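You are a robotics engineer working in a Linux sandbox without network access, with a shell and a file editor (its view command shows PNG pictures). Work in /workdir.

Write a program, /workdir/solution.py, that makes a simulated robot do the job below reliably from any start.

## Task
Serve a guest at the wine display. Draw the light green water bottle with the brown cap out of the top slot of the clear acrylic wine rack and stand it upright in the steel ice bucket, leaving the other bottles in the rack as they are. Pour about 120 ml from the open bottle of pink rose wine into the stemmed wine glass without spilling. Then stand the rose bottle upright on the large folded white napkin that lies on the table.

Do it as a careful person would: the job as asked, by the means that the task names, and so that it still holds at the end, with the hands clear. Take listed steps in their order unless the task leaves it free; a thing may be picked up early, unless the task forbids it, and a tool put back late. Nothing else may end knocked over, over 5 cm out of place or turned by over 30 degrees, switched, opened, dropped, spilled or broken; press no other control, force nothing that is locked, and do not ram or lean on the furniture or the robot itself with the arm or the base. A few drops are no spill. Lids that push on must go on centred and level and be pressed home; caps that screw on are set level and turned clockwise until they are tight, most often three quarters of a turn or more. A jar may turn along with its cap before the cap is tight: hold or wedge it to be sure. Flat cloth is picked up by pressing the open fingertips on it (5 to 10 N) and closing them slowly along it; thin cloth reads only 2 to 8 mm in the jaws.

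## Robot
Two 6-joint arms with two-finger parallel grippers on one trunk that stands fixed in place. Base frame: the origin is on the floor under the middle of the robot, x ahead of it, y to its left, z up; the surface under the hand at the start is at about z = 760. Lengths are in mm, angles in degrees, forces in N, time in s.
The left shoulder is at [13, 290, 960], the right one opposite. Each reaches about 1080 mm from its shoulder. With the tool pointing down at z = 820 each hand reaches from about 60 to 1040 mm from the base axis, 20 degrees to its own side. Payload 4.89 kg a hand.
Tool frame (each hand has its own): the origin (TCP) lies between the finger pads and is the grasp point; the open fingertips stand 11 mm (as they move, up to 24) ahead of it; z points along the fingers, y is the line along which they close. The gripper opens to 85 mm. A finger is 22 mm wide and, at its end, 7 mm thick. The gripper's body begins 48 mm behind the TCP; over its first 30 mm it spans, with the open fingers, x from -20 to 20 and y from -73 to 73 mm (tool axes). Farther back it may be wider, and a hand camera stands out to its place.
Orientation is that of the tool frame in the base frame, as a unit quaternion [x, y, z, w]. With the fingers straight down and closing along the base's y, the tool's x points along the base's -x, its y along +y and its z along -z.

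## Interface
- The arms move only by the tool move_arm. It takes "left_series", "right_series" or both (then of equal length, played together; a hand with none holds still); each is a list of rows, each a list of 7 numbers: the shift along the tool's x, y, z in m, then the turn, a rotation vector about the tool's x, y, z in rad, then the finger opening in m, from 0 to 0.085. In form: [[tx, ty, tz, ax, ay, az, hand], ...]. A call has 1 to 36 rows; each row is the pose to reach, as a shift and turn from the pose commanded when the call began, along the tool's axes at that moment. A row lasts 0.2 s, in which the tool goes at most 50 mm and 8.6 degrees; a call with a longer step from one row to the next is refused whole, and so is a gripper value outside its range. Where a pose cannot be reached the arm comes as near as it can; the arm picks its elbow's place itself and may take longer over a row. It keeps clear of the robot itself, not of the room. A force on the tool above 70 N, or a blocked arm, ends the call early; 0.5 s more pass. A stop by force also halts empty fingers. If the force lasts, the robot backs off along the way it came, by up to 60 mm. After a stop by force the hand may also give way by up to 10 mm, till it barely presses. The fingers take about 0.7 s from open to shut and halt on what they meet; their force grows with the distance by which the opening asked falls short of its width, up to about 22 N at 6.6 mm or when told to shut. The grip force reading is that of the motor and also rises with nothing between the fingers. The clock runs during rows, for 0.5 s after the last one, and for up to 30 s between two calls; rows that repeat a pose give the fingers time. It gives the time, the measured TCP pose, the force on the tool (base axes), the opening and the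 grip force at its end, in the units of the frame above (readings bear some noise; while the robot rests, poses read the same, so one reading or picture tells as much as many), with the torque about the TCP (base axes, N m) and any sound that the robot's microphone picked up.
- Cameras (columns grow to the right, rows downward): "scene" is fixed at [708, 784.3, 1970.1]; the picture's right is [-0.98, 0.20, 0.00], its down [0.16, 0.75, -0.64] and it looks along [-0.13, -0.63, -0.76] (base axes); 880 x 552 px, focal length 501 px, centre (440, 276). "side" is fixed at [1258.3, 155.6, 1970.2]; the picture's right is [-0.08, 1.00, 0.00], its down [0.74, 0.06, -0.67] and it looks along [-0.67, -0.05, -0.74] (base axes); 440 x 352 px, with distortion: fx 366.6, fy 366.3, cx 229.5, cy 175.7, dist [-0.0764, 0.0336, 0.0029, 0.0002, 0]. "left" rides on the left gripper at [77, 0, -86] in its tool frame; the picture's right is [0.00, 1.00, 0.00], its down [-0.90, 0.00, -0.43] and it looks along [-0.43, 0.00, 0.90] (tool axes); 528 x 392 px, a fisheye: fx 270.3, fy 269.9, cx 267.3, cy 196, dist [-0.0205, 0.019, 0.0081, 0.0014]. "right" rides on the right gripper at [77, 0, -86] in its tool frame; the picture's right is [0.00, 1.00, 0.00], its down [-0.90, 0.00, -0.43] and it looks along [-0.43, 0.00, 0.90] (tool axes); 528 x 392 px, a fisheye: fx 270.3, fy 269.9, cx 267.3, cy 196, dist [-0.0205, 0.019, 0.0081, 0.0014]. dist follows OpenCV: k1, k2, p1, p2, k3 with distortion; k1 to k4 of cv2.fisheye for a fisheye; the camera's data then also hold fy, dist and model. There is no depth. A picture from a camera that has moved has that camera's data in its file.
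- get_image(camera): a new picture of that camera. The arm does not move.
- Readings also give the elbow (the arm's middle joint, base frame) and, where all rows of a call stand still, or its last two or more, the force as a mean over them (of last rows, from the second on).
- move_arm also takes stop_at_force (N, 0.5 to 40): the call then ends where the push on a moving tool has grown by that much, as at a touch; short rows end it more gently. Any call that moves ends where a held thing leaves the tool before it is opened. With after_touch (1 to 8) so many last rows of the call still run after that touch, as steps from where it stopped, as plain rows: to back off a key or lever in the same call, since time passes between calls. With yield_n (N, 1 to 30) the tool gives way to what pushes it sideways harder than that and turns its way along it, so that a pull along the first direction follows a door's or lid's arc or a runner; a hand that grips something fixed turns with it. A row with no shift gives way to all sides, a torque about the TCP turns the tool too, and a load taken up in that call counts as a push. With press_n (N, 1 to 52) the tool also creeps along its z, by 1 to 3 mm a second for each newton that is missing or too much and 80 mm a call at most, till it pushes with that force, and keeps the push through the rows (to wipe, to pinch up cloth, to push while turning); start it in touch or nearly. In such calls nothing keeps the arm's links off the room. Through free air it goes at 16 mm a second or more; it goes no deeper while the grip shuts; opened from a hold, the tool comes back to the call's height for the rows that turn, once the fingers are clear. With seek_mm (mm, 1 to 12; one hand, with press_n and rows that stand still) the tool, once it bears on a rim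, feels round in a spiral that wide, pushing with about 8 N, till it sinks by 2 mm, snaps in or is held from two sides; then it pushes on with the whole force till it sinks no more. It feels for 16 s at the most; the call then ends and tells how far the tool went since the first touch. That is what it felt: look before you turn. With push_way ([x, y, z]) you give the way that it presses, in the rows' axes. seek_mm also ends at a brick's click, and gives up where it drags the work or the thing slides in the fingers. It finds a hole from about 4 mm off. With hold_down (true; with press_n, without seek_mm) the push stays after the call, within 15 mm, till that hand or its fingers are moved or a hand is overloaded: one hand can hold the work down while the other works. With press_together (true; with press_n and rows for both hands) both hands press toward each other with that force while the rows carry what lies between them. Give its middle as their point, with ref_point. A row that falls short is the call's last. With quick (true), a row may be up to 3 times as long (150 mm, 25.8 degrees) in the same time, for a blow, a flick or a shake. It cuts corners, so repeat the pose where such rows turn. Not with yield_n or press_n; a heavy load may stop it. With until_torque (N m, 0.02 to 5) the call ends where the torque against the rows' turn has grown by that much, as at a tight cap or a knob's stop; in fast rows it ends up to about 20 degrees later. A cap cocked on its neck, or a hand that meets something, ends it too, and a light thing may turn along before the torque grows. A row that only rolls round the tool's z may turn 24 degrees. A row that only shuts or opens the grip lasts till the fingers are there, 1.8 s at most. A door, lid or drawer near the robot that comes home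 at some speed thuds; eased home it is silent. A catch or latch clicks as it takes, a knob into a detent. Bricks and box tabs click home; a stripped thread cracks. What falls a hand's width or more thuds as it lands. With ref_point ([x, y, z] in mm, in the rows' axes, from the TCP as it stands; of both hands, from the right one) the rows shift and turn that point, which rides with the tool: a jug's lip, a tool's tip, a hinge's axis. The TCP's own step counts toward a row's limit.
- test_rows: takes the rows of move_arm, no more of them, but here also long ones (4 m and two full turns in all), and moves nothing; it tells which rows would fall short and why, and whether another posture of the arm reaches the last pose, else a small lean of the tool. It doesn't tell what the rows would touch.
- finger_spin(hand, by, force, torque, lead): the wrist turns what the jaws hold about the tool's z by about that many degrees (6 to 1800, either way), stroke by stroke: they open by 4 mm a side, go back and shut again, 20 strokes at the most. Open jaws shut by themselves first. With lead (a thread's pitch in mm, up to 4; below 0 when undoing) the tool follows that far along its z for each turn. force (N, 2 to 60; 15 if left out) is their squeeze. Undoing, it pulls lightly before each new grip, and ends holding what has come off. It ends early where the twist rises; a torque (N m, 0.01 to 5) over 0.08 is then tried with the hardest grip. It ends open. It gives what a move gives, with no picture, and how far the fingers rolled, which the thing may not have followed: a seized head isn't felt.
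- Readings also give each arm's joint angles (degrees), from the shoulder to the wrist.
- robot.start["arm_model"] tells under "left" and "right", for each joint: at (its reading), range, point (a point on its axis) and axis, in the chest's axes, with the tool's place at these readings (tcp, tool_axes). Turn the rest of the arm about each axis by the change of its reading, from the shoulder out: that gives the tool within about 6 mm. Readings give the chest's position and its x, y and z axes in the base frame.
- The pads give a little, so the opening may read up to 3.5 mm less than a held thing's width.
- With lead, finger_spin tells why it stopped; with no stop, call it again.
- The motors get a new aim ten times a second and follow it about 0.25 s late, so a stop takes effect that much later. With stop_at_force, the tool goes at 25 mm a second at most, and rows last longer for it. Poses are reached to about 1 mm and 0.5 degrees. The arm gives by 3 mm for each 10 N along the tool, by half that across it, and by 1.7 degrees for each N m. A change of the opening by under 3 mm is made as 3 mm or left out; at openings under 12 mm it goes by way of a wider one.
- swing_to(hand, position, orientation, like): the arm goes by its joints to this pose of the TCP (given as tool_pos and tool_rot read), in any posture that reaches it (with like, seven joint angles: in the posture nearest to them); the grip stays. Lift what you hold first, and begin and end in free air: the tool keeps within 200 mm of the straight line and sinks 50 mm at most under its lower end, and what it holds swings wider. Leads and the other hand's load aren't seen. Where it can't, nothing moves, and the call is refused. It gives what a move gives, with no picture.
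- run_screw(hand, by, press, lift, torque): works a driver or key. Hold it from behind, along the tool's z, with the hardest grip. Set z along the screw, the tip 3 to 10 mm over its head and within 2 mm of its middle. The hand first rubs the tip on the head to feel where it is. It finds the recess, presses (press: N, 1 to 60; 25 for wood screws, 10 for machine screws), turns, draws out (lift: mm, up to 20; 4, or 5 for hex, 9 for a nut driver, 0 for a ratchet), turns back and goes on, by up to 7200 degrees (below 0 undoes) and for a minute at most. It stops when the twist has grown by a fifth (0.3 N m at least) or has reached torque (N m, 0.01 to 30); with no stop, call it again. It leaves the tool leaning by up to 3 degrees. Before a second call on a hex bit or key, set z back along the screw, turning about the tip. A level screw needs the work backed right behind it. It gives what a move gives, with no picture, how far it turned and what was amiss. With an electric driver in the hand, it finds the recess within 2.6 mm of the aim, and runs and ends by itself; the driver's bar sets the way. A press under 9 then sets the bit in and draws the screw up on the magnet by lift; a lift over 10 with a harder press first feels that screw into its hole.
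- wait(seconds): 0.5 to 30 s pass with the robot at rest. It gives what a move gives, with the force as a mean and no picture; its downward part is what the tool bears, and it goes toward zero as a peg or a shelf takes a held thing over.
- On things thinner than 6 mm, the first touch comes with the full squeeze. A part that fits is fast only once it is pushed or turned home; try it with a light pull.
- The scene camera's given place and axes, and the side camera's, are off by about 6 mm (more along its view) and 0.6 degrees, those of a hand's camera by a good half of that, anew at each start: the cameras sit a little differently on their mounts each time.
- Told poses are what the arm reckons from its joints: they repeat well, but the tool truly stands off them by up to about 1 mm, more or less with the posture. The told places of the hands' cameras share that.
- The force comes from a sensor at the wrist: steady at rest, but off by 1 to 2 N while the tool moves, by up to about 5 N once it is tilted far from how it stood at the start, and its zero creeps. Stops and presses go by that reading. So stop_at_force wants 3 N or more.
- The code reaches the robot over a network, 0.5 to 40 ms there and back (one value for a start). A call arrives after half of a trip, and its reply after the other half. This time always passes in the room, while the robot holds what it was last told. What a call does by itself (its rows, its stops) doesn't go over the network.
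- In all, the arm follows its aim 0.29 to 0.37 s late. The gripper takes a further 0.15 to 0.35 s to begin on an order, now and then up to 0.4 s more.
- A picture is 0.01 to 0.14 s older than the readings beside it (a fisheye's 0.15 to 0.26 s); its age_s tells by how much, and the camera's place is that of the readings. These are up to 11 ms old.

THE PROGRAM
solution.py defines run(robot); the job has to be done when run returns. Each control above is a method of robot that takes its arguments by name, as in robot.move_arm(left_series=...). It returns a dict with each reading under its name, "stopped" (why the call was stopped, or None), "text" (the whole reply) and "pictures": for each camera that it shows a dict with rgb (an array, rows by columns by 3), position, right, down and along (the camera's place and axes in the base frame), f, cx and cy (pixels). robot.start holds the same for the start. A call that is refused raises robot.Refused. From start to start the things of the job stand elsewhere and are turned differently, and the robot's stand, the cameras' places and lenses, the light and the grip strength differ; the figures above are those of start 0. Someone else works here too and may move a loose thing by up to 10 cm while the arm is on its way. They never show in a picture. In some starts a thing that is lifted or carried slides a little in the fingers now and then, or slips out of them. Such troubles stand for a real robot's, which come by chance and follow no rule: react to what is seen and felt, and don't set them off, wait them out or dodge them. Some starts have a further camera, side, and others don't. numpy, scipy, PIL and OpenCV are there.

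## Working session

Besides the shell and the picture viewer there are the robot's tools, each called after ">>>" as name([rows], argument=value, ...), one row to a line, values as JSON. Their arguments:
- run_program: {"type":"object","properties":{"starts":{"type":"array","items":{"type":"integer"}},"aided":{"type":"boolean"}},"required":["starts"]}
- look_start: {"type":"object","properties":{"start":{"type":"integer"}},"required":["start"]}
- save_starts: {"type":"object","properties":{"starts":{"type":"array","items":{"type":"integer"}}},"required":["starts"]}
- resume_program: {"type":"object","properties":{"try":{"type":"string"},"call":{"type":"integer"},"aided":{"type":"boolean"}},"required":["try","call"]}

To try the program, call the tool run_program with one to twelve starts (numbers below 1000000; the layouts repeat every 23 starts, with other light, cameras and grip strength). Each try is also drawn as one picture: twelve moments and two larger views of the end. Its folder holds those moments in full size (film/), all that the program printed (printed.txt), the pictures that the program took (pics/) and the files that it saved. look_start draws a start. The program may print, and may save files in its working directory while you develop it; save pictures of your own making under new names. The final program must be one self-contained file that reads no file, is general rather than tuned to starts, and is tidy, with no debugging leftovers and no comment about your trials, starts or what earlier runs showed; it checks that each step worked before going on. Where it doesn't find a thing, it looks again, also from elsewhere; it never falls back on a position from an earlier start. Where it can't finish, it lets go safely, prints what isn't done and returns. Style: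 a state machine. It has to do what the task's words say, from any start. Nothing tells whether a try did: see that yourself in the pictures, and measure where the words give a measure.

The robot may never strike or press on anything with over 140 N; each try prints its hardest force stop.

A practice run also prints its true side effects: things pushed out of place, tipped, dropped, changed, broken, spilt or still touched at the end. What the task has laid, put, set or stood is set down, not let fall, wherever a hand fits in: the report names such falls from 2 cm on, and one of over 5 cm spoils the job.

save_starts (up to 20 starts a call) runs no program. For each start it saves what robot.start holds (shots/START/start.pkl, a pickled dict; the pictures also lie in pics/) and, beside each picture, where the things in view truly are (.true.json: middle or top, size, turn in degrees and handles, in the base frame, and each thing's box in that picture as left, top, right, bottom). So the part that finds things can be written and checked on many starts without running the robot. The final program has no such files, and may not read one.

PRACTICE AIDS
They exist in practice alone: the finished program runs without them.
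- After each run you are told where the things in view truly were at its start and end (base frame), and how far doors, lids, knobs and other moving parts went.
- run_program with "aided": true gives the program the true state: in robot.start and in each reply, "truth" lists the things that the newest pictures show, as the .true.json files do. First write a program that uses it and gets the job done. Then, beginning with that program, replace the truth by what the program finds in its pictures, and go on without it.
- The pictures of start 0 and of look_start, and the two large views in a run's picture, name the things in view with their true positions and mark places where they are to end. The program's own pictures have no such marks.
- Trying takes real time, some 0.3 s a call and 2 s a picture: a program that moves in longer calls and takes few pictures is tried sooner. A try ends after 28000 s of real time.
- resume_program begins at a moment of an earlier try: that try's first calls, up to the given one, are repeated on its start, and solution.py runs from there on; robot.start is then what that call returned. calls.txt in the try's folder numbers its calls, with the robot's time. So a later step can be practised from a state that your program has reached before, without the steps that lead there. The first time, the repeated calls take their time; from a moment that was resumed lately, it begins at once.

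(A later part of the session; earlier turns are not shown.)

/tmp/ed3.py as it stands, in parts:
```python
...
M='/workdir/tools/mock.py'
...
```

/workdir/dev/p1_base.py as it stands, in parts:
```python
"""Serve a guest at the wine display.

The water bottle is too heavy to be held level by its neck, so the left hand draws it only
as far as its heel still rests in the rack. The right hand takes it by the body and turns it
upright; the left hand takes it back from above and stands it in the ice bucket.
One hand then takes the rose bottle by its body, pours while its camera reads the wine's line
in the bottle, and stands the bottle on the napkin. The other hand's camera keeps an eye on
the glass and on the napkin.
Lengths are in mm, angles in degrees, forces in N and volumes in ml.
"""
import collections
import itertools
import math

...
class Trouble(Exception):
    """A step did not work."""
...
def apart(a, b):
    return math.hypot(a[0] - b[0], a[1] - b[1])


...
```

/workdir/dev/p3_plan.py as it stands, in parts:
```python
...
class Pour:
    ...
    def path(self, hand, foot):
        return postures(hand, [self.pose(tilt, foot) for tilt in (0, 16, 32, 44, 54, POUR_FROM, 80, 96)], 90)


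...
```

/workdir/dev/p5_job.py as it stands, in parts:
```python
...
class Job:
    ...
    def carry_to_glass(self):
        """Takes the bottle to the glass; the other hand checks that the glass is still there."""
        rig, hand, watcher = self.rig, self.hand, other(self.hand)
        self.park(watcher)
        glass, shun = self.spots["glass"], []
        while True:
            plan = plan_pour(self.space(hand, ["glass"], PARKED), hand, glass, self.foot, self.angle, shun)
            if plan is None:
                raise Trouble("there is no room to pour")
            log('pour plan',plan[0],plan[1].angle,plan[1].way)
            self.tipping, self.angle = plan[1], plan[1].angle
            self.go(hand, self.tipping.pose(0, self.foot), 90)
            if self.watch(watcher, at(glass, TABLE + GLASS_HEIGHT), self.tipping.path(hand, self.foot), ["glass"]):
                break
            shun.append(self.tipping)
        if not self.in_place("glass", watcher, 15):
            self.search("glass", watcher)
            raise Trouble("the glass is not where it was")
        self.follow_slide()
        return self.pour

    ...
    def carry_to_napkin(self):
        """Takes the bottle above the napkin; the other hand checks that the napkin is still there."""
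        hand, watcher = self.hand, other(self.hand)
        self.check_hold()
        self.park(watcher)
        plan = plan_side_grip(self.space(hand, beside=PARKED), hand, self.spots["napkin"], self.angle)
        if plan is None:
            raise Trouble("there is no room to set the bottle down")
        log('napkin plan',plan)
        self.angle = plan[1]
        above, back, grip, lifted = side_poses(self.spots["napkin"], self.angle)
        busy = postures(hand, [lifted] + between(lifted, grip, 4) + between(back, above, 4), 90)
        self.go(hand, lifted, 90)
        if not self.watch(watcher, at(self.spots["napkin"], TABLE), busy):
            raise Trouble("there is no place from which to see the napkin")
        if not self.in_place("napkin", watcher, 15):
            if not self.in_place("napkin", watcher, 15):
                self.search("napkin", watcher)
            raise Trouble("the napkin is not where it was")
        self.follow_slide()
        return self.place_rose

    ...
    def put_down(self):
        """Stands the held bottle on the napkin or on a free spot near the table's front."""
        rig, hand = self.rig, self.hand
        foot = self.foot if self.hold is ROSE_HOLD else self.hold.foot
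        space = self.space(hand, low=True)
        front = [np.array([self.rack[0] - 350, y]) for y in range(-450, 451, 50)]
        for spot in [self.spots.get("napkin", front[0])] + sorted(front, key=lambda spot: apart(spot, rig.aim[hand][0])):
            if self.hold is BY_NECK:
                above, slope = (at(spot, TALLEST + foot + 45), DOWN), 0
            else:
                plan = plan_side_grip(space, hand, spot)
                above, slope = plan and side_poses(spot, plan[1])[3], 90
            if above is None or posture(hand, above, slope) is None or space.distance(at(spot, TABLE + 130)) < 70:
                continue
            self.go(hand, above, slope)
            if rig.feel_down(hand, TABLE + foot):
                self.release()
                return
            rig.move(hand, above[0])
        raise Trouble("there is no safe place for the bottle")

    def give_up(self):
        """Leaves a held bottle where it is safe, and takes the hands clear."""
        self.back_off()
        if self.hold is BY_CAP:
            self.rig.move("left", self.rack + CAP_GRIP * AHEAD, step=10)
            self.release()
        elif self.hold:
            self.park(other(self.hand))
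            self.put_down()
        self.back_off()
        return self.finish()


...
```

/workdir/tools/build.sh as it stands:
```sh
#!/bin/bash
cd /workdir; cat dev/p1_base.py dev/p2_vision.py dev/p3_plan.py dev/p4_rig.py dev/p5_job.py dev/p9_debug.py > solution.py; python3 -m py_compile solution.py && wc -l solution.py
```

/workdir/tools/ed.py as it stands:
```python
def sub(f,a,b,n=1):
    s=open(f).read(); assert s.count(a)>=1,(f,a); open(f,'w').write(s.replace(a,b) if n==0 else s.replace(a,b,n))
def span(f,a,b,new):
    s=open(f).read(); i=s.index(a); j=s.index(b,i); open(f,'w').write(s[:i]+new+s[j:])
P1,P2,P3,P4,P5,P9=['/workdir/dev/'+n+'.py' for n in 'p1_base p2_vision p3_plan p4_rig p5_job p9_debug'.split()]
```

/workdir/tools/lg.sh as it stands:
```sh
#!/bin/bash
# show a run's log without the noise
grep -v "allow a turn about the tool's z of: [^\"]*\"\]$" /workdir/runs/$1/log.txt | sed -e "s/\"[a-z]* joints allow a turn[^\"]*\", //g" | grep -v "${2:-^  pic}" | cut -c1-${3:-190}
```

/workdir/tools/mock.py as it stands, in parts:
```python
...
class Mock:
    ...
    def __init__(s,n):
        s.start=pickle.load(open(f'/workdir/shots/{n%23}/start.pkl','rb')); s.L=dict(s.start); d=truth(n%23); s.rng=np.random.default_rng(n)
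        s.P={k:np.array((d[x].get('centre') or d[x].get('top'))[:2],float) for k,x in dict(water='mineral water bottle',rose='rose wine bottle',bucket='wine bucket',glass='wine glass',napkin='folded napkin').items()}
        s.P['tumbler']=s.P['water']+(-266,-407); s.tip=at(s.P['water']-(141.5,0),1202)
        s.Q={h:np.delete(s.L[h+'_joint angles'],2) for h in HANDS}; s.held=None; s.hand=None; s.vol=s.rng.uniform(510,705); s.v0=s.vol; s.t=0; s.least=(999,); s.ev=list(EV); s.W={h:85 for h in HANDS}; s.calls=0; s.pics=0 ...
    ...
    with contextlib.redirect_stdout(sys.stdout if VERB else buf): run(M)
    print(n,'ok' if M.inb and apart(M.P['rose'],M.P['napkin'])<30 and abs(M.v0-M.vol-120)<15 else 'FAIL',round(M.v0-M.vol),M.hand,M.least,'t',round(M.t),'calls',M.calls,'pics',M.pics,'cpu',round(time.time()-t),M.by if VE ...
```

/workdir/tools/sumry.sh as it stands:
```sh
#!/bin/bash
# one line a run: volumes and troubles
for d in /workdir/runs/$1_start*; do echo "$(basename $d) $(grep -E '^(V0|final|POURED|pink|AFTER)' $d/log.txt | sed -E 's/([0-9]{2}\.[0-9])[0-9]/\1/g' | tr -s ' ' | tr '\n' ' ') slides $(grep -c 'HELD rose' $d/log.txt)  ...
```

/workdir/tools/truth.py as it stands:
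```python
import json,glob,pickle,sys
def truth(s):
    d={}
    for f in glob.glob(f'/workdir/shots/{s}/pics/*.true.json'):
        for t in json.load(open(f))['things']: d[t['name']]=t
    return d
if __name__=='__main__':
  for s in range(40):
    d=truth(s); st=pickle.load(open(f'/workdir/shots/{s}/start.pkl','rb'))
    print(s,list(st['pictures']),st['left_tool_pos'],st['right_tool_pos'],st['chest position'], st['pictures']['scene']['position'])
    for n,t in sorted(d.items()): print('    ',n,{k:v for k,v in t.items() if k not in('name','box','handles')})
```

>>> run_program(starts=[0,3,6,9,11,14,16,19], aided=true)

```text
start 0: the program ran to its end; ended at 304 s after 203 calls; force stops 0; side effects: none; picture: runs/021_start0/film.png
truly, at the start (base frame, mm): mineral water bottle middle [846.0, -3.0, 1203.0], turned 90.0 degrees; wine bucket top [404.0, 431.0, 764.0], turned 124.0 degrees; rose wine bottle middle [287.0, 174.0, 908.0], turned -5.0 degrees; wine glass middle [527.0, -45.0, 862.0], turned 146.0 degrees; folded napkin middle [340.0, -276.0, 763.0], turned 82.0 degrees
truly, at the end (base frame, mm): mineral water bottle middle [407.0, 427.0, 904.0], turned 134.0 degrees; rose wine bottle middle [335.0, -273.0, 915.0], turned 10.0 degrees; wine glass middle [527.0, -45.0, 862.0], turned 146.0 degrees; folded napkin middle [340.0, -276.0, 763.0], turned 82.0 degrees
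truly, parts that move: ice bucket handle turns from 93 (shut) to -93 (open) degrees: 93 at the start, 93 to 93 on the way, 93 at the end
place_water: the bucket is not where it was
reach_rose: the rose bottle is not where it was
carry_to_glass: the glass is not where it was
carry_to_napkin: the napkin is not where it was
The guest is served.

start 3: the program ran to its end; ended at 290 s after 186 calls; force stops 0; side effects: none; picture: runs/021_start3/film.png
truly, at the start (base frame, mm): mineral water bottle middle [846.0, -3.0, 1203.0], turned 90.0 degrees; wine bucket top [475.0, 161.0, 764.0], turned -79.0 degrees; rose wine bottle middle [308.0, -38.0, 908.0], turned 171.0 degrees; wine glass middle [517.0, -18.0, 862.0], turned -122.0 degrees; folded napkin middle [382.0, -295.0, 763.0], turned -65.0 degrees
truly, at the end (base frame, mm): mineral water bottle middle [473.0, 152.0, 904.0], turned 133.0 degrees; rose wine bottle middle [377.0, -290.0, 915.0], turned 173.0 degrees; wine glass middle [517.0, -18.0, 862.0], turned -122.0 degrees; folded napkin middle [382.0, -295.0, 763.0], turned -65.0 degrees
truly, parts that move: ice bucket handle turns from 93 (shut) to -93 (open) degrees: 93 at the start, 93 to 93 on the way, 93 at the end
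place_water: the bucket is not where it was
reach_rose: the rose bottle is not where it was
carry_to_glass: the glass is not where it was
carry_to_napkin: the napkin is not where it was
The guest is served.

start 6: the program ran to its end; ended at 324 s after 197 calls; force stops 0; side effects: none; picture: runs/021_start6/film.png
truly, at the start (base frame, mm): mineral water bottle middle [896.0, -53.0, 1203.0], turned 90.0 degrees; wine bucket top [426.0, 37.0, 764.0], turned 169.0 degrees; rose wine bottle middle [606.0, 3.0, 908.0], turned 33.0 degrees; wine glass middle [601.0, -134.0, 862.0], turned 2.0 degrees; folded napkin middle [387.0, -232.0, 763.0], turned 30.0 degrees; bottle opener middle [850.0, 275.0, 1247.0], turned -15.0 degrees; ice bucket handle middle [438.0, 95.0, 927.0], turned to 93.0 degrees (shut 93.0, open -93.0); screw cap middle [753.0, 23.0, 1127.0], turned 90.0 degrees; wooden block sign middle [830.0, 480.0, 1265.0], turned -86.0 degrees; bottle stopper middle [830.0, 435.0, 1073.0], turned -80.0 degrees; bottle stopper middle [835.0, 315.0, 1009.0], turned -102.0 degrees; screw cap middle [762.0, -53.0, 1202.0], turned 90.0 degrees
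truly, at the end (base frame, mm): mineral water bottle middle [426.0, 35.0, 904.0], turned 135.0 degrees; rose wine bottle middle [396.0, -238.0, 915.0], turned 105.0 degrees; wine glass middle [601.0, -134.0, 862.0], turned 2.0 degrees; folded napkin middle [387.0, -232.0, 763.0], turned 30.0 degrees
truly, parts that move: ice bucket handle turns from 93 (shut) to -93 (open) degrees: 93 at the start, 93 to 93 on the way, 93 at the end; table lamp button slides from 0 (shut) to 2 (open) mm: -0 at the start, -0 to -0 on the way, -0 at the end
place_water: the bucket is not where it was
reach_rose: the rose bottle is not where it was
carry_to_glass: the glass is not where it was
carry_to_napkin: the napkin is not where it was
The guest is served.

start 9: the program ran to its end; ended at 342 s after 205 calls; force stops 0; side effects: none; picture: runs/021_start9/film.png
truly, at the start (base frame, mm): mineral water bottle middle [846.0, -3.0, 1203.0], turned 90.0 degrees; wine bucket top [424.0, 317.0, 764.0], turned -54.0 degrees; rose wine bottle middle [562.0, -21.0, 908.0], turned 105.0 degrees; wine glass middle [517.0, 94.0, 862.0], turned 95.0 degrees; folded napkin middle [321.0, -219.0, 763.0], turned 48.0 degrees; screw cap middle [712.0, -3.0, 1202.0], turned 90.0 degrees; foil capsule middle [719.0, -79.0, 979.0], turned 90.0 degrees; foil capsule middle [734.0, -3.0, 1051.0], turned 90.0 degrees; screw cap middle [703.0, 74.0, 1127.0], turned 90.0 degrees; cocktail napkin middle [901.0, -81.0, 1321.0], its own corners [[848.0, -31.0, 1319.0], [847.0, -33.0, 1320.0], [848.0, -34.0, 1320.0], [850.0, -32.0, 1321.0]], 26% lying open
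truly, at the end (base frame, mm): mineral water bottle middle [425.0, 312.0, 904.0], turned 137.0 degrees; rose wine bottle middle [316.0, -214.0, 915.0], turned 132.0 degrees; wine glass middle [517.0, 94.0, 862.0], turned 95.0 degrees; folded napkin middle [321.0, -219.0, 763.0], turned 48.0 degrees; screw cap middle [425.0, 312.0, 1038.0], turned 137.0 degrees
truly, parts that move: ice bucket handle turns from 93 (shut) to -93 (open) degrees: 93 at the start, 93 to 93 on the way, 93 at the end; middle table drawer slides from 0 (shut) to 330 (open) mm: 0 at the start, 0 to 0 on the way, 0 at the end; right table drawer slides from 0 (shut) to 330 (open) mm: 0 at the start, 0 to 0 on the way, 0 at the end
place_water: the bucket is not where it was
reach_rose: the rose bottle is not where it was
lift_rose: the rose bottle has slipped in the jaws
The guest is served.

start 11: the program ran to its end; ended at 304 s after 195 calls; force stops 0; side effects: none; picture: runs/021_start11/film.png
truly, at the start (base frame, mm): mineral water bottle middle [846.0, -203.0, 1203.0], turned 90.0 degrees; wine bucket top [328.0, 260.0, 764.0], turned 77.0 degrees; rose wine bottle middle [312.0, -128.0, 908.0], turned -62.0 degrees; wine glass middle [648.0, -174.0, 862.0], turned -7.0 degrees; folded napkin middle [388.0, -470.0, 763.0], turned -62.0 degrees; wooden block sign middle [780.0, 330.0, 1265.0], turned -86.0 degrees; bottle stopper middle [780.0, 285.0, 1073.0], turned -80.0 degrees; bottle opener middle [800.0, 125.0, 1247.0], turned -15.0 degrees; ice bucket handle middle [385.0, 245.0, 927.0], turned to 93.0 degrees (shut 93.0, open -93.0); bottle stopper middle [785.0, 165.0, 1009.0], turned -102.0 degrees; stemless wine glass middle [790.0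, 520.0, 1289.0], turned -80.0 degrees; whisky bottle middle [780.0, 285.0, 943.0], turned -80.0 degrees; ice bucket middle [328.0, 260.0, 855.0], turned 77.0 degrees
truly, at the end (base frame, mm): mineral water bottle middle [335.0, 257.0, 904.0], turned 135.0 degrees; wine bucket top [328.0, 260.0, 764.0], turned 77.0 degrees; rose wine bottle middle [385.0, -468.0, 915.0], turned -115.0 degrees; wine glass middle [648.0, -174.0, 862.0], turned -7.0 degrees; folded napkin middle [388.0, -470.0, 763.0], turned -62.0 degrees; screw cap middle [335.0, 257.0, 1038.0], turned 135.0 degrees
truly, parts that move: ice bucket handle turns from 93 (shut) to -93 (open) degrees: 93 at the start, 93 to 93 on the way, 93 at the end
place_water: the bucket is not where it was
reach_rose: the rose bottle is not where it was
carry_to_glass: the glass is not where it was
carry_to_napkin: the napkin is not where it was
The guest is served.

start 14: the program ran to its end; ended at 324 s after 215 calls; force stops 0; side effects: none; picture: runs/021_start14/film.png
truly, at the start (base frame, mm): mineral water bottle middle [846.0, 47.0, 1203.0], turned 90.0 degrees; wine bucket top [539.0, 274.0, 764.0], turned 173.0 degrees; rose wine bottle middle [361.0, 93.0, 908.0], turned 46.0 degrees; wine glass middle [520.0, 79.0, 862.0], turned -90.0 degrees; folded napkin middle [320.0, -167.0, 763.0], turned -172.0 degrees
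truly, at the end (base frame, mm): mineral water bottle middle [543.0, 272.0, 904.0], turned 135.0 degrees; rose wine bottle middle [317.0, -159.0, 915.0], turned 119.0 degrees; wine glass middle [520.0, 79.0, 862.0], turned -90.0 degrees; folded napkin middle [320.0, -167.0, 763.0], turned -172.0 degrees
truly, parts that move: ice bucket handle turns from 93 (shut) to -93 (open) degrees: 93 at the start, 93 to 93 on the way, 93 at the end
place_water: the bucket is not where it was
reach_rose: the rose bottle is not where it was
carry_to_glass: the glass is not where it was
carry_to_napkin: the napkin is not where it was
The guest is served.

start 16: the program ran to its end; ended at 290 s after 193 calls; force stops 0; side effects: none; picture: runs/021_start16/film.png
truly, at the start (base frame, mm): mineral water bottle middle [846.0, -3.0, 1203.0], turned 90.0 degrees; wine bucket top [383.0, 274.0, 764.0], turned 175.0 degrees; rose wine bottle middle [399.0, 58.0, 908.0], turned 102.0 degrees; wine glass middle [636.0, -3.0, 862.0], turned -2.0 degrees; folded napkin middle [359.0, -232.0, 763.0], turned 95.0 degrees; screw cap middle [712.0, -3.0, 1202.0], turned 90.0 degrees; foil capsule middle [719.0, -79.0, 979.0], turned 90.0 degrees; foil capsule middle [734.0, -3.0, 1051.0], turned 90.0 degrees; screw cap middle [703.0, 74.0, 1127.0], turned 90.0 degrees; cocktail napkin middle [901.0, -81.0, 1321.0], its own corners [[848.0, -31.0, 1319.0], [847.0, -33.0, 1320.0], [848.0, -34.0, 1320.0], [850.0, -32.0, 1321.0]], 26% lying open
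truly, at the end (base frame, mm): mineral water bottle middle [377.0, 270.0, 904.0], turned 137.0 degrees; rose wine bottle middle [357.0, -232.0, 915.0], turned 122.0 degrees; wine glass middle [636.0, -3.0, 862.0], turned -2.0 degrees; folded napkin middle [359.0, -232.0, 763.0], turned 95.0 degrees; screw cap middle [377.0, 271.0, 1038.0], turned 137.0 degrees
truly, parts that move: ice bucket handle turns from 93 (shut) to -93 (open) degrees: 93 at the start, 93 to 93 on the way, 93 at the end
place_water: the bucket is not where it was
reach_rose: the rose bottle is not where it was
carry_to_glass: the glass is not where it was
carry_to_napkin: the napkin is not where it was
The guest is served.

start 19: the program ran to its end; ended at 324 s after 196 calls; force stops 0; side effects: none; picture: runs/021_start19/film.png
truly, at the start (base frame, mm): mineral water bottle middle [796.0, -3.0, 1203.0], turned 90.0 degrees; wine bucket top [435.0, 59.0, 764.0], turned 74.0 degrees; rose wine bottle middle [274.0, 46.0, 908.0], turned 98.0 degrees; wine glass middle [323.0, -127.0, 862.0], turned 89.0 degrees; folded napkin middle [306.0, -421.0, 763.0], turned 122.0 degrees; bottle opener middle [750.0, 325.0, 1247.0], turned -15.0 degrees; screw cap middle [653.0, 73.0, 1127.0], turned 90.0 degrees; screw cap middle [662.0, -3.0, 1202.0], turned 90.0 degrees; bottle stopper middle [735.0, 365.0, 1009.0], turned -102.0 degrees; wooden block sign middle [730.0, 530.0, 1265.0], turned -86.0 degrees; bottle stopper middle [730.0, 485.0, 1073.0], turned -80.0 degrees; foil capsule middle [684.0, -3.0, 1051.0], turned 90.0 degrees; ice bucket handle middle [491.0, 42.0, 927.0], turned to 93.0 degrees (shut 93.0, open -93.0); white wine bottle middle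 [798.0, 73.0, 1128.0], turned 90.0 degrees; cocktail book middle [920.0, 385.0, 1248.0], turned -93.0 degrees; cocktail book middle [920.0, 385.0, 1272.0], turned -90.0 degrees
truly, at the end (base frame, mm): mineral water bottle middle [438.0, 55.0, 904.0], turned 132.0 degrees; rose wine bottle middle [307.0, 199.0, 908.0], turned 7.0 degrees; wine glass middle [323.0, -127.0, 862.0], turned 89.0 degrees; folded napkin middle [306.0, -421.0, 763.0], turned 122.0 degrees
truly, parts that move: ice bucket handle turns from 93 (shut) to -93 (open) degrees: 93 at the start, 93 to 93 on the way, 93 at the end
place_water: the bucket is not where it was
reach_rose: the rose bottle is not where it was
carry_to_glass: the glass is not where it was
carry_to_napkin: there is no room to set the bottle down
carry_to_napkin: there is no room to set the bottle down
carry_to_napkin: there is no room to set the bottle down
carry_to_napkin: there is no room to set the bottle down
carry_to_napkin: there is no room to set the bottle down
Not done: the rose bottle stands on the napkin
```

```bash
cd /workdir; tools/build.sh; grep -hE 'FAKE|anywhere|choose|plan|TROUBLE' runs/021_start19/log.txt | cut -c1-150; tools/lg.sh 021_start9 '^  pic' 150 | sed -n '/STATE lift_rose/,/STATE survey/p' | head -22; tools/sumry.sh 021 | cut -c1-150
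```

```text
1408 solution.py
anywhere bucket 0.77 0.30 [432.5  57.5]
anywhere glass 0.78 0.23 [ 323.5 -124.5]
anywhere rose 0.89 0.22 [274.5  47. ]
anywhere tumbler 0.45 0.07 [ 531.5 -408.5]
anywhere napkin 0.97 0.52 [ 306. -415.]
FAKE bucket [432.5  57.5] [481.96  12.93]
TROUBLE place_water the bucket is not where it was 88.90
anywhere bucket 0.77 0.31 [432.5  62.5]
anywhere glass 0.78 0.20 [ 323.5 -124.5]
anywhere rose 0.89 0.24 [274.5  48.5]
anywhere tumbler 0.49 0.09 [ 530. -407.]
anywhere napkin 0.96 0.51 [ 306. -415.]
FAKE rose [274.5  48.5] [241.95 -33.09]
choose (np.float64(20.80701884211276), 'right', 25)
TROUBLE reach_rose the rose bottle is not where it was 139.90
anywhere bucket 0.79 0.34 [432.5  60. ]
anywhere glass 0.79 0.15 [ 322.  -124.5]
anywhere rose 0.92 0.21 [274.5  47. ]
anywhere tumbler 0.44 0.07 [ 530.  -408.5]
anywhere napkin 0.98 0.55 [ 306. -415.]
FAKE glass [ 322.  -124.5] [ 266.85 -102.37]
FAKE napkin [ 306. -415.] [ 300.27 -507.91]
choose (np.float64(8.998612708798031), 'right', 25)
choose (20.000727311272115, 'left', -20)
pour plan 40.44 -132 -1
anywhere glass 0.95 0.02 [ 322. -126.]
TROUBLE carry_to_glass the glass is not where it was 216.70
pour plan 43.67 -102 -1
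TROUBLE carry_to_napkin there is no room to set the bottle down 275.40
TROUBLE carry_to_napkin there is no room to set the bottle down 278.10
TROUBLE carry_to_napkin there is no room to set the bottle down 280.80
TROUBLE carry_to_napkin there is no room to set the bottle down 283.50
TROUBLE carry_to_napkin there is no room to set the bottle down 286.20
STATE lift_rose 175.40
  HELD rose wine bottle right [-2.1   0.09  1.43] tilt 1 112 182.80
held 0.40 149.00
  stopped 115 stopped in row 33 (right hand): the force on the tool changed by as much as was asked; the commanded pose now lies on the row's line, as
  text 115 ["stopped in row 33 (right hand): the force on the tool changed by as much as was asked; the commanded pose now lies on the row's line, as 
  stopped 116 stopped in row 3 (right hand): the force on the tool changed by as much as was asked; the commanded pose now lies on the row's line, as 
  text 116 ["stopped in row 3 (right hand): the force on the tool changed by as much as was asked; the commanded pose now lies on the row's line, as f
touch 25.80 [0.2, 2.0, -12.5]
TROUBLE lift_rose the rose bottle has slipped in the jaws 200.70
STATE recover 200.70
STATE survey 206.10
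STATE lift_rose 244.90
  HELD rose wine bottle right [14.2  -0.37 -0.52] tilt 0 142 252.40
held 0.43 132.00
STATE carry_to_glass 252.40
pour plan 44.94 72 1
watch 49
near glass 0.60 [519.25  96.75]
held 0.40 132.50
STATE pour 258.10
held 0.40 131.50
tilt 28.22 49.90 523.91
021_start0 V0 597.5 [599.3 599.3 591.3 599.9] final 84.9 85.0 POURED 134.8 pink 0.13 AFTER 123.3  slides 1 4 
021_start11 V0 627.4 [629.3 631.0 624.3 625.1] final 84.2 84.5 POURED 155.0 pink 0.14 AFTER 119.7  slides 8 4 
021_start14 V0 565.8 [569.3 567.6 561.2 565.1] final 85.7 86.1 POURED 139.0 pink 0.13 AFTER 130.4  slides 4 4 
021_start16 V0 551.4 [558.8 553.5 544.6 548.6] final 86.0 86.2 POURED 150.4 pink 0.14 AFTER 126.5  slides 2 4 
021_start19 V0 672.2 [670.6 670.6 672.4 675.3 ] final 83.1 83.2 POURED 93.6 pink 0.14  slides 1 8 
021_start3 V0 659.0 [658.3 658.3 660.8 658.7 ] final 83.4 83.6 POURED 121.5 pink 0.13 AFTER 112.5  slides 5 4 
021_start6 V0 697.7 [697.7 697.7 nan 697.8] final 82.3 82.7 POURED 118.1 pink 0.16 AFTER 116.0  slides 6 4 
021_start9 V0 534.8 [542.9 537.6 523.9 520.6] final 86.4 86.4 POURED 151.7 pink 0.14 AFTER 115.2  slides 6 3 
```

```bash
cd /workdir; python3 - <<'E'
exec(open('tools/ed.py').read())
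sub(P5,'''            if plan is None:
                raise Trouble("there is no room to pour")
''','''            if plan is None:
                self.put_down()
                raise Trouble("this hand has no room to pour")
''')
sub(P5,'''        if plan is None:
            raise Trouble("there is no room to set the bottle down")
''','''        if plan is None:
            self.put_down()
            raise Trouble("this hand has no room at the napkin")
''')
sub(P5,'''        """Stands the held bottle on the napkin or on a free spot near the table's front."""''','''        """Stands the held bottle on a free spot near the table's front, where either hand may reach it."""''')
sub(P5,'''        front = [np.array([self.rack[0] - 350, y]) for y in range(-450, 451, 50)]
        for spot in [self.spots.get("napkin", front[0])] + sorted(front, key=lambda spot: apart(spot, rig.aim[hand][0])):
''','''        for aside, before in itertools.product(sorted(range(-450, 451, 50), key=abs), (350, 280, 210)):
            spot = np.array([self.rack[0] - before, aside])
''')
E
cat tools/plantest.py | head -30; python3 - <<'E'
import sys; sys.path.insert(0,'/workdir/tools')
from truth import truth
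import numpy as np
for s in range(23):
    if s==21: continue
    d=truth(s); g=lambda n: np.array((d[n].get('centre') or d[n].get('top'))[:2])
    w=g('mineral water bottle'); print(s,w,*[(g(n)-w).astype(int) for n in ('wine bucket','rose wine bottle','wine glass','folded napkin')])
E
```

```text
import sys,time; sys.path.insert(0,'/workdir/tools')
from truth import truth
exec(open('/workdir/dev/p1_base.py').read()); exec(open('/workdir/dev/p3_plan.py').read())
def space_for(w,bucket,glass,rose):
    s=Space(); cx,cy=w[0]-143,w[1]
    s.boxes+=[((cx-14,cy-200,0),(2000,cy+200,1335)),((cx-8,cy+195,0),(2000,2000,1620))]
    s.cylinders+=[(*bucket,86,950),(*bucket,34,1000),(*bucket,22,1047),(w[0]-266,w[1]-407,42,852)]
    if glass is not None: s.cylinders.append((*glass,41,965))
    if rose is not None: s.cylinders+=[(*rose,38,985),(*rose,16,1057)]
    return s
rng=np.random.default_rng(1)
for n in [*range(21),22]:
  for rep in range(int(sys.argv[1])):
    d=truth(n); w,r,b,g,k=[np.array((d[x].get('centre') or d[x].get('top'))[:2]) for x in ['mineral water bottle','rose wine bottle','wine bucket','wine glass','folded napkin']]
    if rep:
        while True:
            th=[r.copy(),b.copy(),g.copy(),k.copy()]; i=rng.integers(4); th[i]+=heading(rng.uniform(0,360))[:2]*rng.uniform(40,100); R=[38,86,41,100]
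            if all(apart(th[i],th[j])>R[i]+R[j]+5 for j in range(4) if j!=i) and th[i][0]-R[i]>w[0]-620 and th[i][0]+R[i]<w[0]-143: break
        r,b,g,k=th
    t=time.time(); out=[]
    for h in ('right','left'):
        gp=plan_side_grip(space_for(w,b,g,None),h,r); pp=plan_pours(space_for(w,b,None,None),h,g); kp=plan_side_grip(space_for(w,b,g,None),h,k); wp=None
        for m,p in pp[:1]:
            wp=plan_watch(space_for(w,b,None,None),other(h),p,arm_balls(h,p.path(h)[2:],ROSE_BALLS))
        out.append((h[0],gp and (round(gp[0]),gp[1]),pp and (round(pp[0][0]),pp[0][1].angle,pp[0][1].way),kp and (round(kp[0]),kp[1]),wp and (round(wp[0]),wp[1].round().astype(int).tolist())))
        if gp and pp and kp and wp: break
    if rep==0 or len(out)>1: print(n,rep,out,round(time.time()-t,1), (r.round(),b.round(),g.round(),k.round()) if len(out)>1 else '')
0 [846.  -3.] [-442  434] [-559  177] [-319  -42] [-506 -273]
1 [846.  47.] [-342  205] [-428  -28] [-272   11] [-474 -407]
2 [796.  -3.] [-363  179] [-569   75] [-284  -54] [-474 -140]
3 [846.  -3.] [-371  164] [-538  -35] [-329  -15] [-464 -292]
4 [846. -53.] [-416  292] [-363   95] [-222  -51] [-491 -136]
5 [ 846. -103.] [-519  396] [-485  -18] [-188  111] [-475 -222]
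6 [896. -53.] [-470   90] [-290   56] [-295  -81] [-509 -179]
7 [846. -53.] [-488  338] [-566   32] [-270   22] [-480 -208]
8 [846.  -3.] [-405  360] [-548   68] [-226   11] [-505 -405]
9 [846.  -3.] [-422  320] [-284  -18] [-329   97] [-525 -216]
10 [896. -53.] [-391  225] [-479   32] [-300   50] [-506 -363]
11 [ 846. -203.] [-518  463] [-534   75] [-198   29] [-458 -267]
12 [796.  47.] [-273  130] [-563  163] [-292  -83] [-466 -242]
13 [846.  -3.] [-413  339] [-416  -94] [-224  -86] [-528 -285]
14 [846.  47.] [-307  227] [-485   46] [-326   32] [-526 -214]
15 [796.  -3.] [-379  212] [-495   30] [-262 -103] [-490 -371]
16 [846.  -3.] [-463  277] [-447   61] [-210    0] [-487 -229]
17 [846.  -3.] [-465  226] [-267   84] [-259 -116] [-470 -294]
18 [ 846. -103.] [-417  303] [-478   90] [-268 -136] [-454 -228]
19 [796.  -3.] [-361   62] [-522   49] [-473 -124] [-490 -418]
20 [846.  -3.] [-306  208] [-544   95] [-329  -89] [-472 -421]
22 [846.  -3.] [-360  236] [-529   -6] [-253  -35] [-507 -275]
```

```bash
cd /workdir; python3 - <<'E'
exec(open('tools/ed.py').read())
sub('tools/mock.py',"        s.P['tumbler']=","""        if n>=1000:
            w=s.P['water']; B=dict(bucket=((-525,55),(-265,470)),rose=((-575,-100),(-260,185)),glass=((-340 if s.rng.random()<.85 else -520,-140),(-185,115)),napkin=((-530,-425),(-452,-130)))
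            D={('bucket','rose'):170,('bucket','glass'):165,('rose','glass'):115,('rose','napkin'):190,('glass','napkin'):200,('bucket','napkin'):250}
            while True:
                P={k:w+s.rng.uniform(*b) for k,b in B.items()}
                if all(apart(P[a],P[b])>d for (a,b),d in D.items()) and P['bucket'][0]>315 and P['bucket'][1]<450 and apart(P['bucket'],(60,420))>280: break
            s.P.update(P); s.lay={k:v.round().astype(int).tolist() for k,v in s.P.items()}
        s.P['tumbler']=""")
sub('tools/mock.py',"'The guest'))])","'The guest'))], M.lay if n>=1000 and (buf.getvalue().count('\\n')>1 or M.least[0]<1) else '',flush=True)")
E
(timeout 560 python3 tools/mock.py $(seq 1000 1119) > /tmp/m1.txt 2>&1 &  timeout 560 python3 tools/mock.py $(seq 1120 1239) > /tmp/m2.txt 2>&1; wait); cat /tmp/m1.txt /tmp/m2.txt | wc -l; cat /tmp/m1.txt /tmp/m2.txt | grep -v "ok .*(1, 'take_body', 'right').* \[\] *$" | cut -c1-420
```

```text
230
1001 FAIL 118 left (-23, 'give_up', 'left') t 228 calls 120 pics 25 cpu 9  ['carry_to_napkin: there is no place from which to see the napkin', 'carry_to_napkin: there is no place from which to see the napkin', 'carry_to_napkin: there is no place from which to see the napkin', 'carry_to_napkin: there is no place from which to see the napkin', 'carry_to_napkin: there is no place from which to see the napkin', 'Not done
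1143 ok 109 right (-23, 'carry_to_glass', 'left') t 282 calls 141 pics 37 cpu 6  ['carry_to_glass: this hand has no room to pour'] {'water': [846, -3], 'rose': [585, 168], 'bucket': [379, 59], 'glass': [622, 18], 'napkin': [324, -427]}
```

```bash
cd /workdir; python3 - <<'E'
exec(open('tools/ed.py').read())
sub(P5,'''                self.put_down()
                raise Trouble("this hand has no room to pour")
''','''                self.set_aside("this hand has no room to pour")
''')
sub(P5,'''            self.put_down()
            raise Trouble("this hand has no room at the napkin")
''','''            self.set_aside("this hand has no room at the napkin")
''')
sub(P5,'''            raise Trouble("there is no place from which to see the napkin")
''','''            self.set_aside("the other hand has no place from which to see the napkin")
''')
sub(P5,'''    def give_up(self):''','''    def set_aside(self, reason):
        """Puts the rose bottle down, so that the hand with more room can take it."""
        self.put_down()
        raise Trouble(reason)

    def give_up(self):''')
E
timeout 100 python3 tools/mock.py 1001 1143 | cut -c1-400
(timeout 480 python3 tools/mock.py $(seq 1240 1359) > /tmp/m1.txt 2>&1 &  timeout 480 python3 tools/mock.py $(seq 1360 1479) > /tmp/m2.txt 2>&1; wait); cat /tmp/m1.txt /tmp/m2.txt | wc -l; cat /tmp/m1.txt /tmp/m2.txt | grep -v "ok .*(1, 'take_body', 'right').* \[\] *$" | cut -c1-520
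```

```text
1001 ok 118 right (-23, 'carry_to_napkin', 'left') t 277 calls 137 pics 37 cpu 4  ['carry_to_napkin: the other hand has no place from which to see the napkin'] {'water': [796, 47], 'rose': [531, 165], 'bucket': [318, 157], 'glass': [495, 32], 'napkin': [282, -272]}
1143 ok 109 right (-23, 'carry_to_glass', 'left') t 282 calls 141 pics 37 cpu 4  ['carry_to_glass: this hand has no room to pour'] {'water': [846, -3], 'rose': [585, 168], 'bucket': [379, 59], 'glass': [622, 18], 'napkin': [324, -427]}
229
1283 FAIL 0 left (-25, 'give_up', 'left') t 108 calls 64 pics 7 cpu 1  ['place_water: there is no free way for the left arm', 'place_water: there is no free way for the left arm', 'place_water: there is no free way for the left arm', 'place_water: there is no free way for the left arm', 'place_water: there is no free way for the left arm', 'Not done: the water bottle stands in the bucket; the wine is poured; the rose bottle stands on the napkin'] {'water': [846, -103], 'rose': [303, -23], 'bucket': [512, -32], 'gla
1374 ok 108 right (-22, 'carry_to_napkin', 'left') t 282 calls 141 pics 37 cpu 3  ['carry_to_napkin: the other hand has no place from which to see the napkin'] {'water': [846, -3], 'rose': [575, -47], 'bucket': [394, 305], 'glass': [464, -132], 'napkin': [348, -391]}
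1390 FAIL 0 left (-24, 'give_up', 'left') t 107 calls 63 pics 7 cpu 0  ['place_water: there is no free way for the left arm', 'place_water: there is no free way for the left arm', 'place_water: there is no free way for the left arm', 'place_water: there is no free way for the left arm', 'place_water: there is no free way for the left arm', 'Not done: the water bottle stands in the bucket; the wine is poured; the rose bottle stands on the napkin'] {'water': [896, -53], 'rose': [322, 76], 'bucket': [626, 62], 'glass'
```

```bash
cd /workdir; python3 - <<'E'
exec(open('tools/ed.py').read())
span(P1,'"""Serve a guest','import collections','''"""Serve a guest at the wine display.

The water bottle is too heavy to be held level by its neck, so the left hand draws it only
as far as its heel still rests in the rack. The right hand takes it by the body and turns it
upright; the left hand takes it back from above and stands it in the ice bucket.

One hand then takes the rose bottle by its body. Its camera reads how much wine there is, the
bottle is tilted till it can hold one portion less, and the wine is read again. The same hand
stands the bottle on the napkin. The other hand's camera watches the glass and the napkin.

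Lengths are in mm, angles in degrees, forces in N and volumes in ml.
"""
''')
E
cat > tools/final.sh <<'E'
#!/bin/bash
# the final program: the sources without log lines
cd /workdir; cat dev/p1_base.py dev/p2_vision.py dev/p3_plan.py dev/p4_rig.py dev/p5_job.py | grep -vP "(?<![.\w])log\(" > solution.py; python3 -m py_compile solution.py && wc -l solution.py
E
chmod +x tools/final.sh; tools/final.sh; awk 'length>120{print FILENAME": "FNR": "length": "$0}' solution.py | cut -c1-190; python3 - <<'E'
import ast,re,collections
s=open('/workdir/solution.py').read(); t=ast.parse(s)
names=collections.Counter(re.findall(r'\w+',s))
defs=set()
for n in ast.walk(t):
    if isinstance(n,(ast.FunctionDef,ast.ClassDef)): defs.add(n.name)
    if isinstance(n,ast.Name) and isinstance(n.ctx,ast.Store): defs.add(n.id)
    if isinstance(n,ast.Attribute) and isinstance(n.ctx,ast.Store): defs.add(n.attr)
print([d for d in defs if names[d]<2])
for f in ast.walk(t):
    if isinstance(f,ast.FunctionDef):
        st={n.id for n in ast.walk(f) if isinstance(n,ast.Name) and isinstance(n.ctx,ast.Store)}|{a.arg for a in f.args.args}
        ld={n.id for n in ast.walk(f) if isinstance(n,ast.Name) and isinstance(n.ctx,ast.Load)}
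        u=st-ld-{'_','self'}
        if u: print(f.name,u)
E
```

```text
1355 solution.py
solution.py: 119: 123: BY_CAP = Hold("water", 32.0, WATER_LENGTH - CAP_GRIP, np.array([[*FACING[0] * (s - CAP_GRIP), r] for s, r in WATER_SHAPE]))
solution.py: 269: 123:         red, green, blue = np.moveaxis(np.log(cv2.GaussianBlur(picture["rgb"].astype(np.float32), (0, 0), 0.6) + 12), 2, 0)
solution.py: 432: 125:     brown = contrast(view.sample(view.red, face), 0.1) + contrast(np.median(view.light) - view.sample(view.light, face), 0.4)
solution.py: 474: 121:     below, above = (view.sample(view.red, (feet + np.outer(z, UP))[:, None] + arc * girth(WINE_RADIUS, z)[:, None, None])
solution.py: 497: 132:             inner, outer = (view.sample(view.red, feet[:, None] + heights[..., None] * UP + out * (radii + d)) for d in (-1.5, 1.5))
solution.py: 774: 123:         """Lowers a held thing till two touches agree. Returns whether it stands with the hand near the expected height."""
solution.py: 791: 122: HANDOVER = np.array([340.0, 30.0, 1195.0]), frame(heading(130), UP)      # of the right hand with the upright water bottle
solution.py: 842: 123:                         ((x - 14, y - 95 - slack, 0), (2000, y + 95 + slack, RACK_SLOT + (20 if self.done == 0 else -55))),
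solution.py: 843: 123:                         ((x - 8, y + 195 - slack, 0), (2000, 2000, 1620)),                                    # the shelves
solution.py: 887: 123:             if not self.watch(hand, at(zone, TABLE + HEIGHTS[name]), without=[name], taken=[view.place for view in views]):
['BUCKET_MOUTH', 'WATER_RADIUS']
carry_to_glass {'rig'}
```

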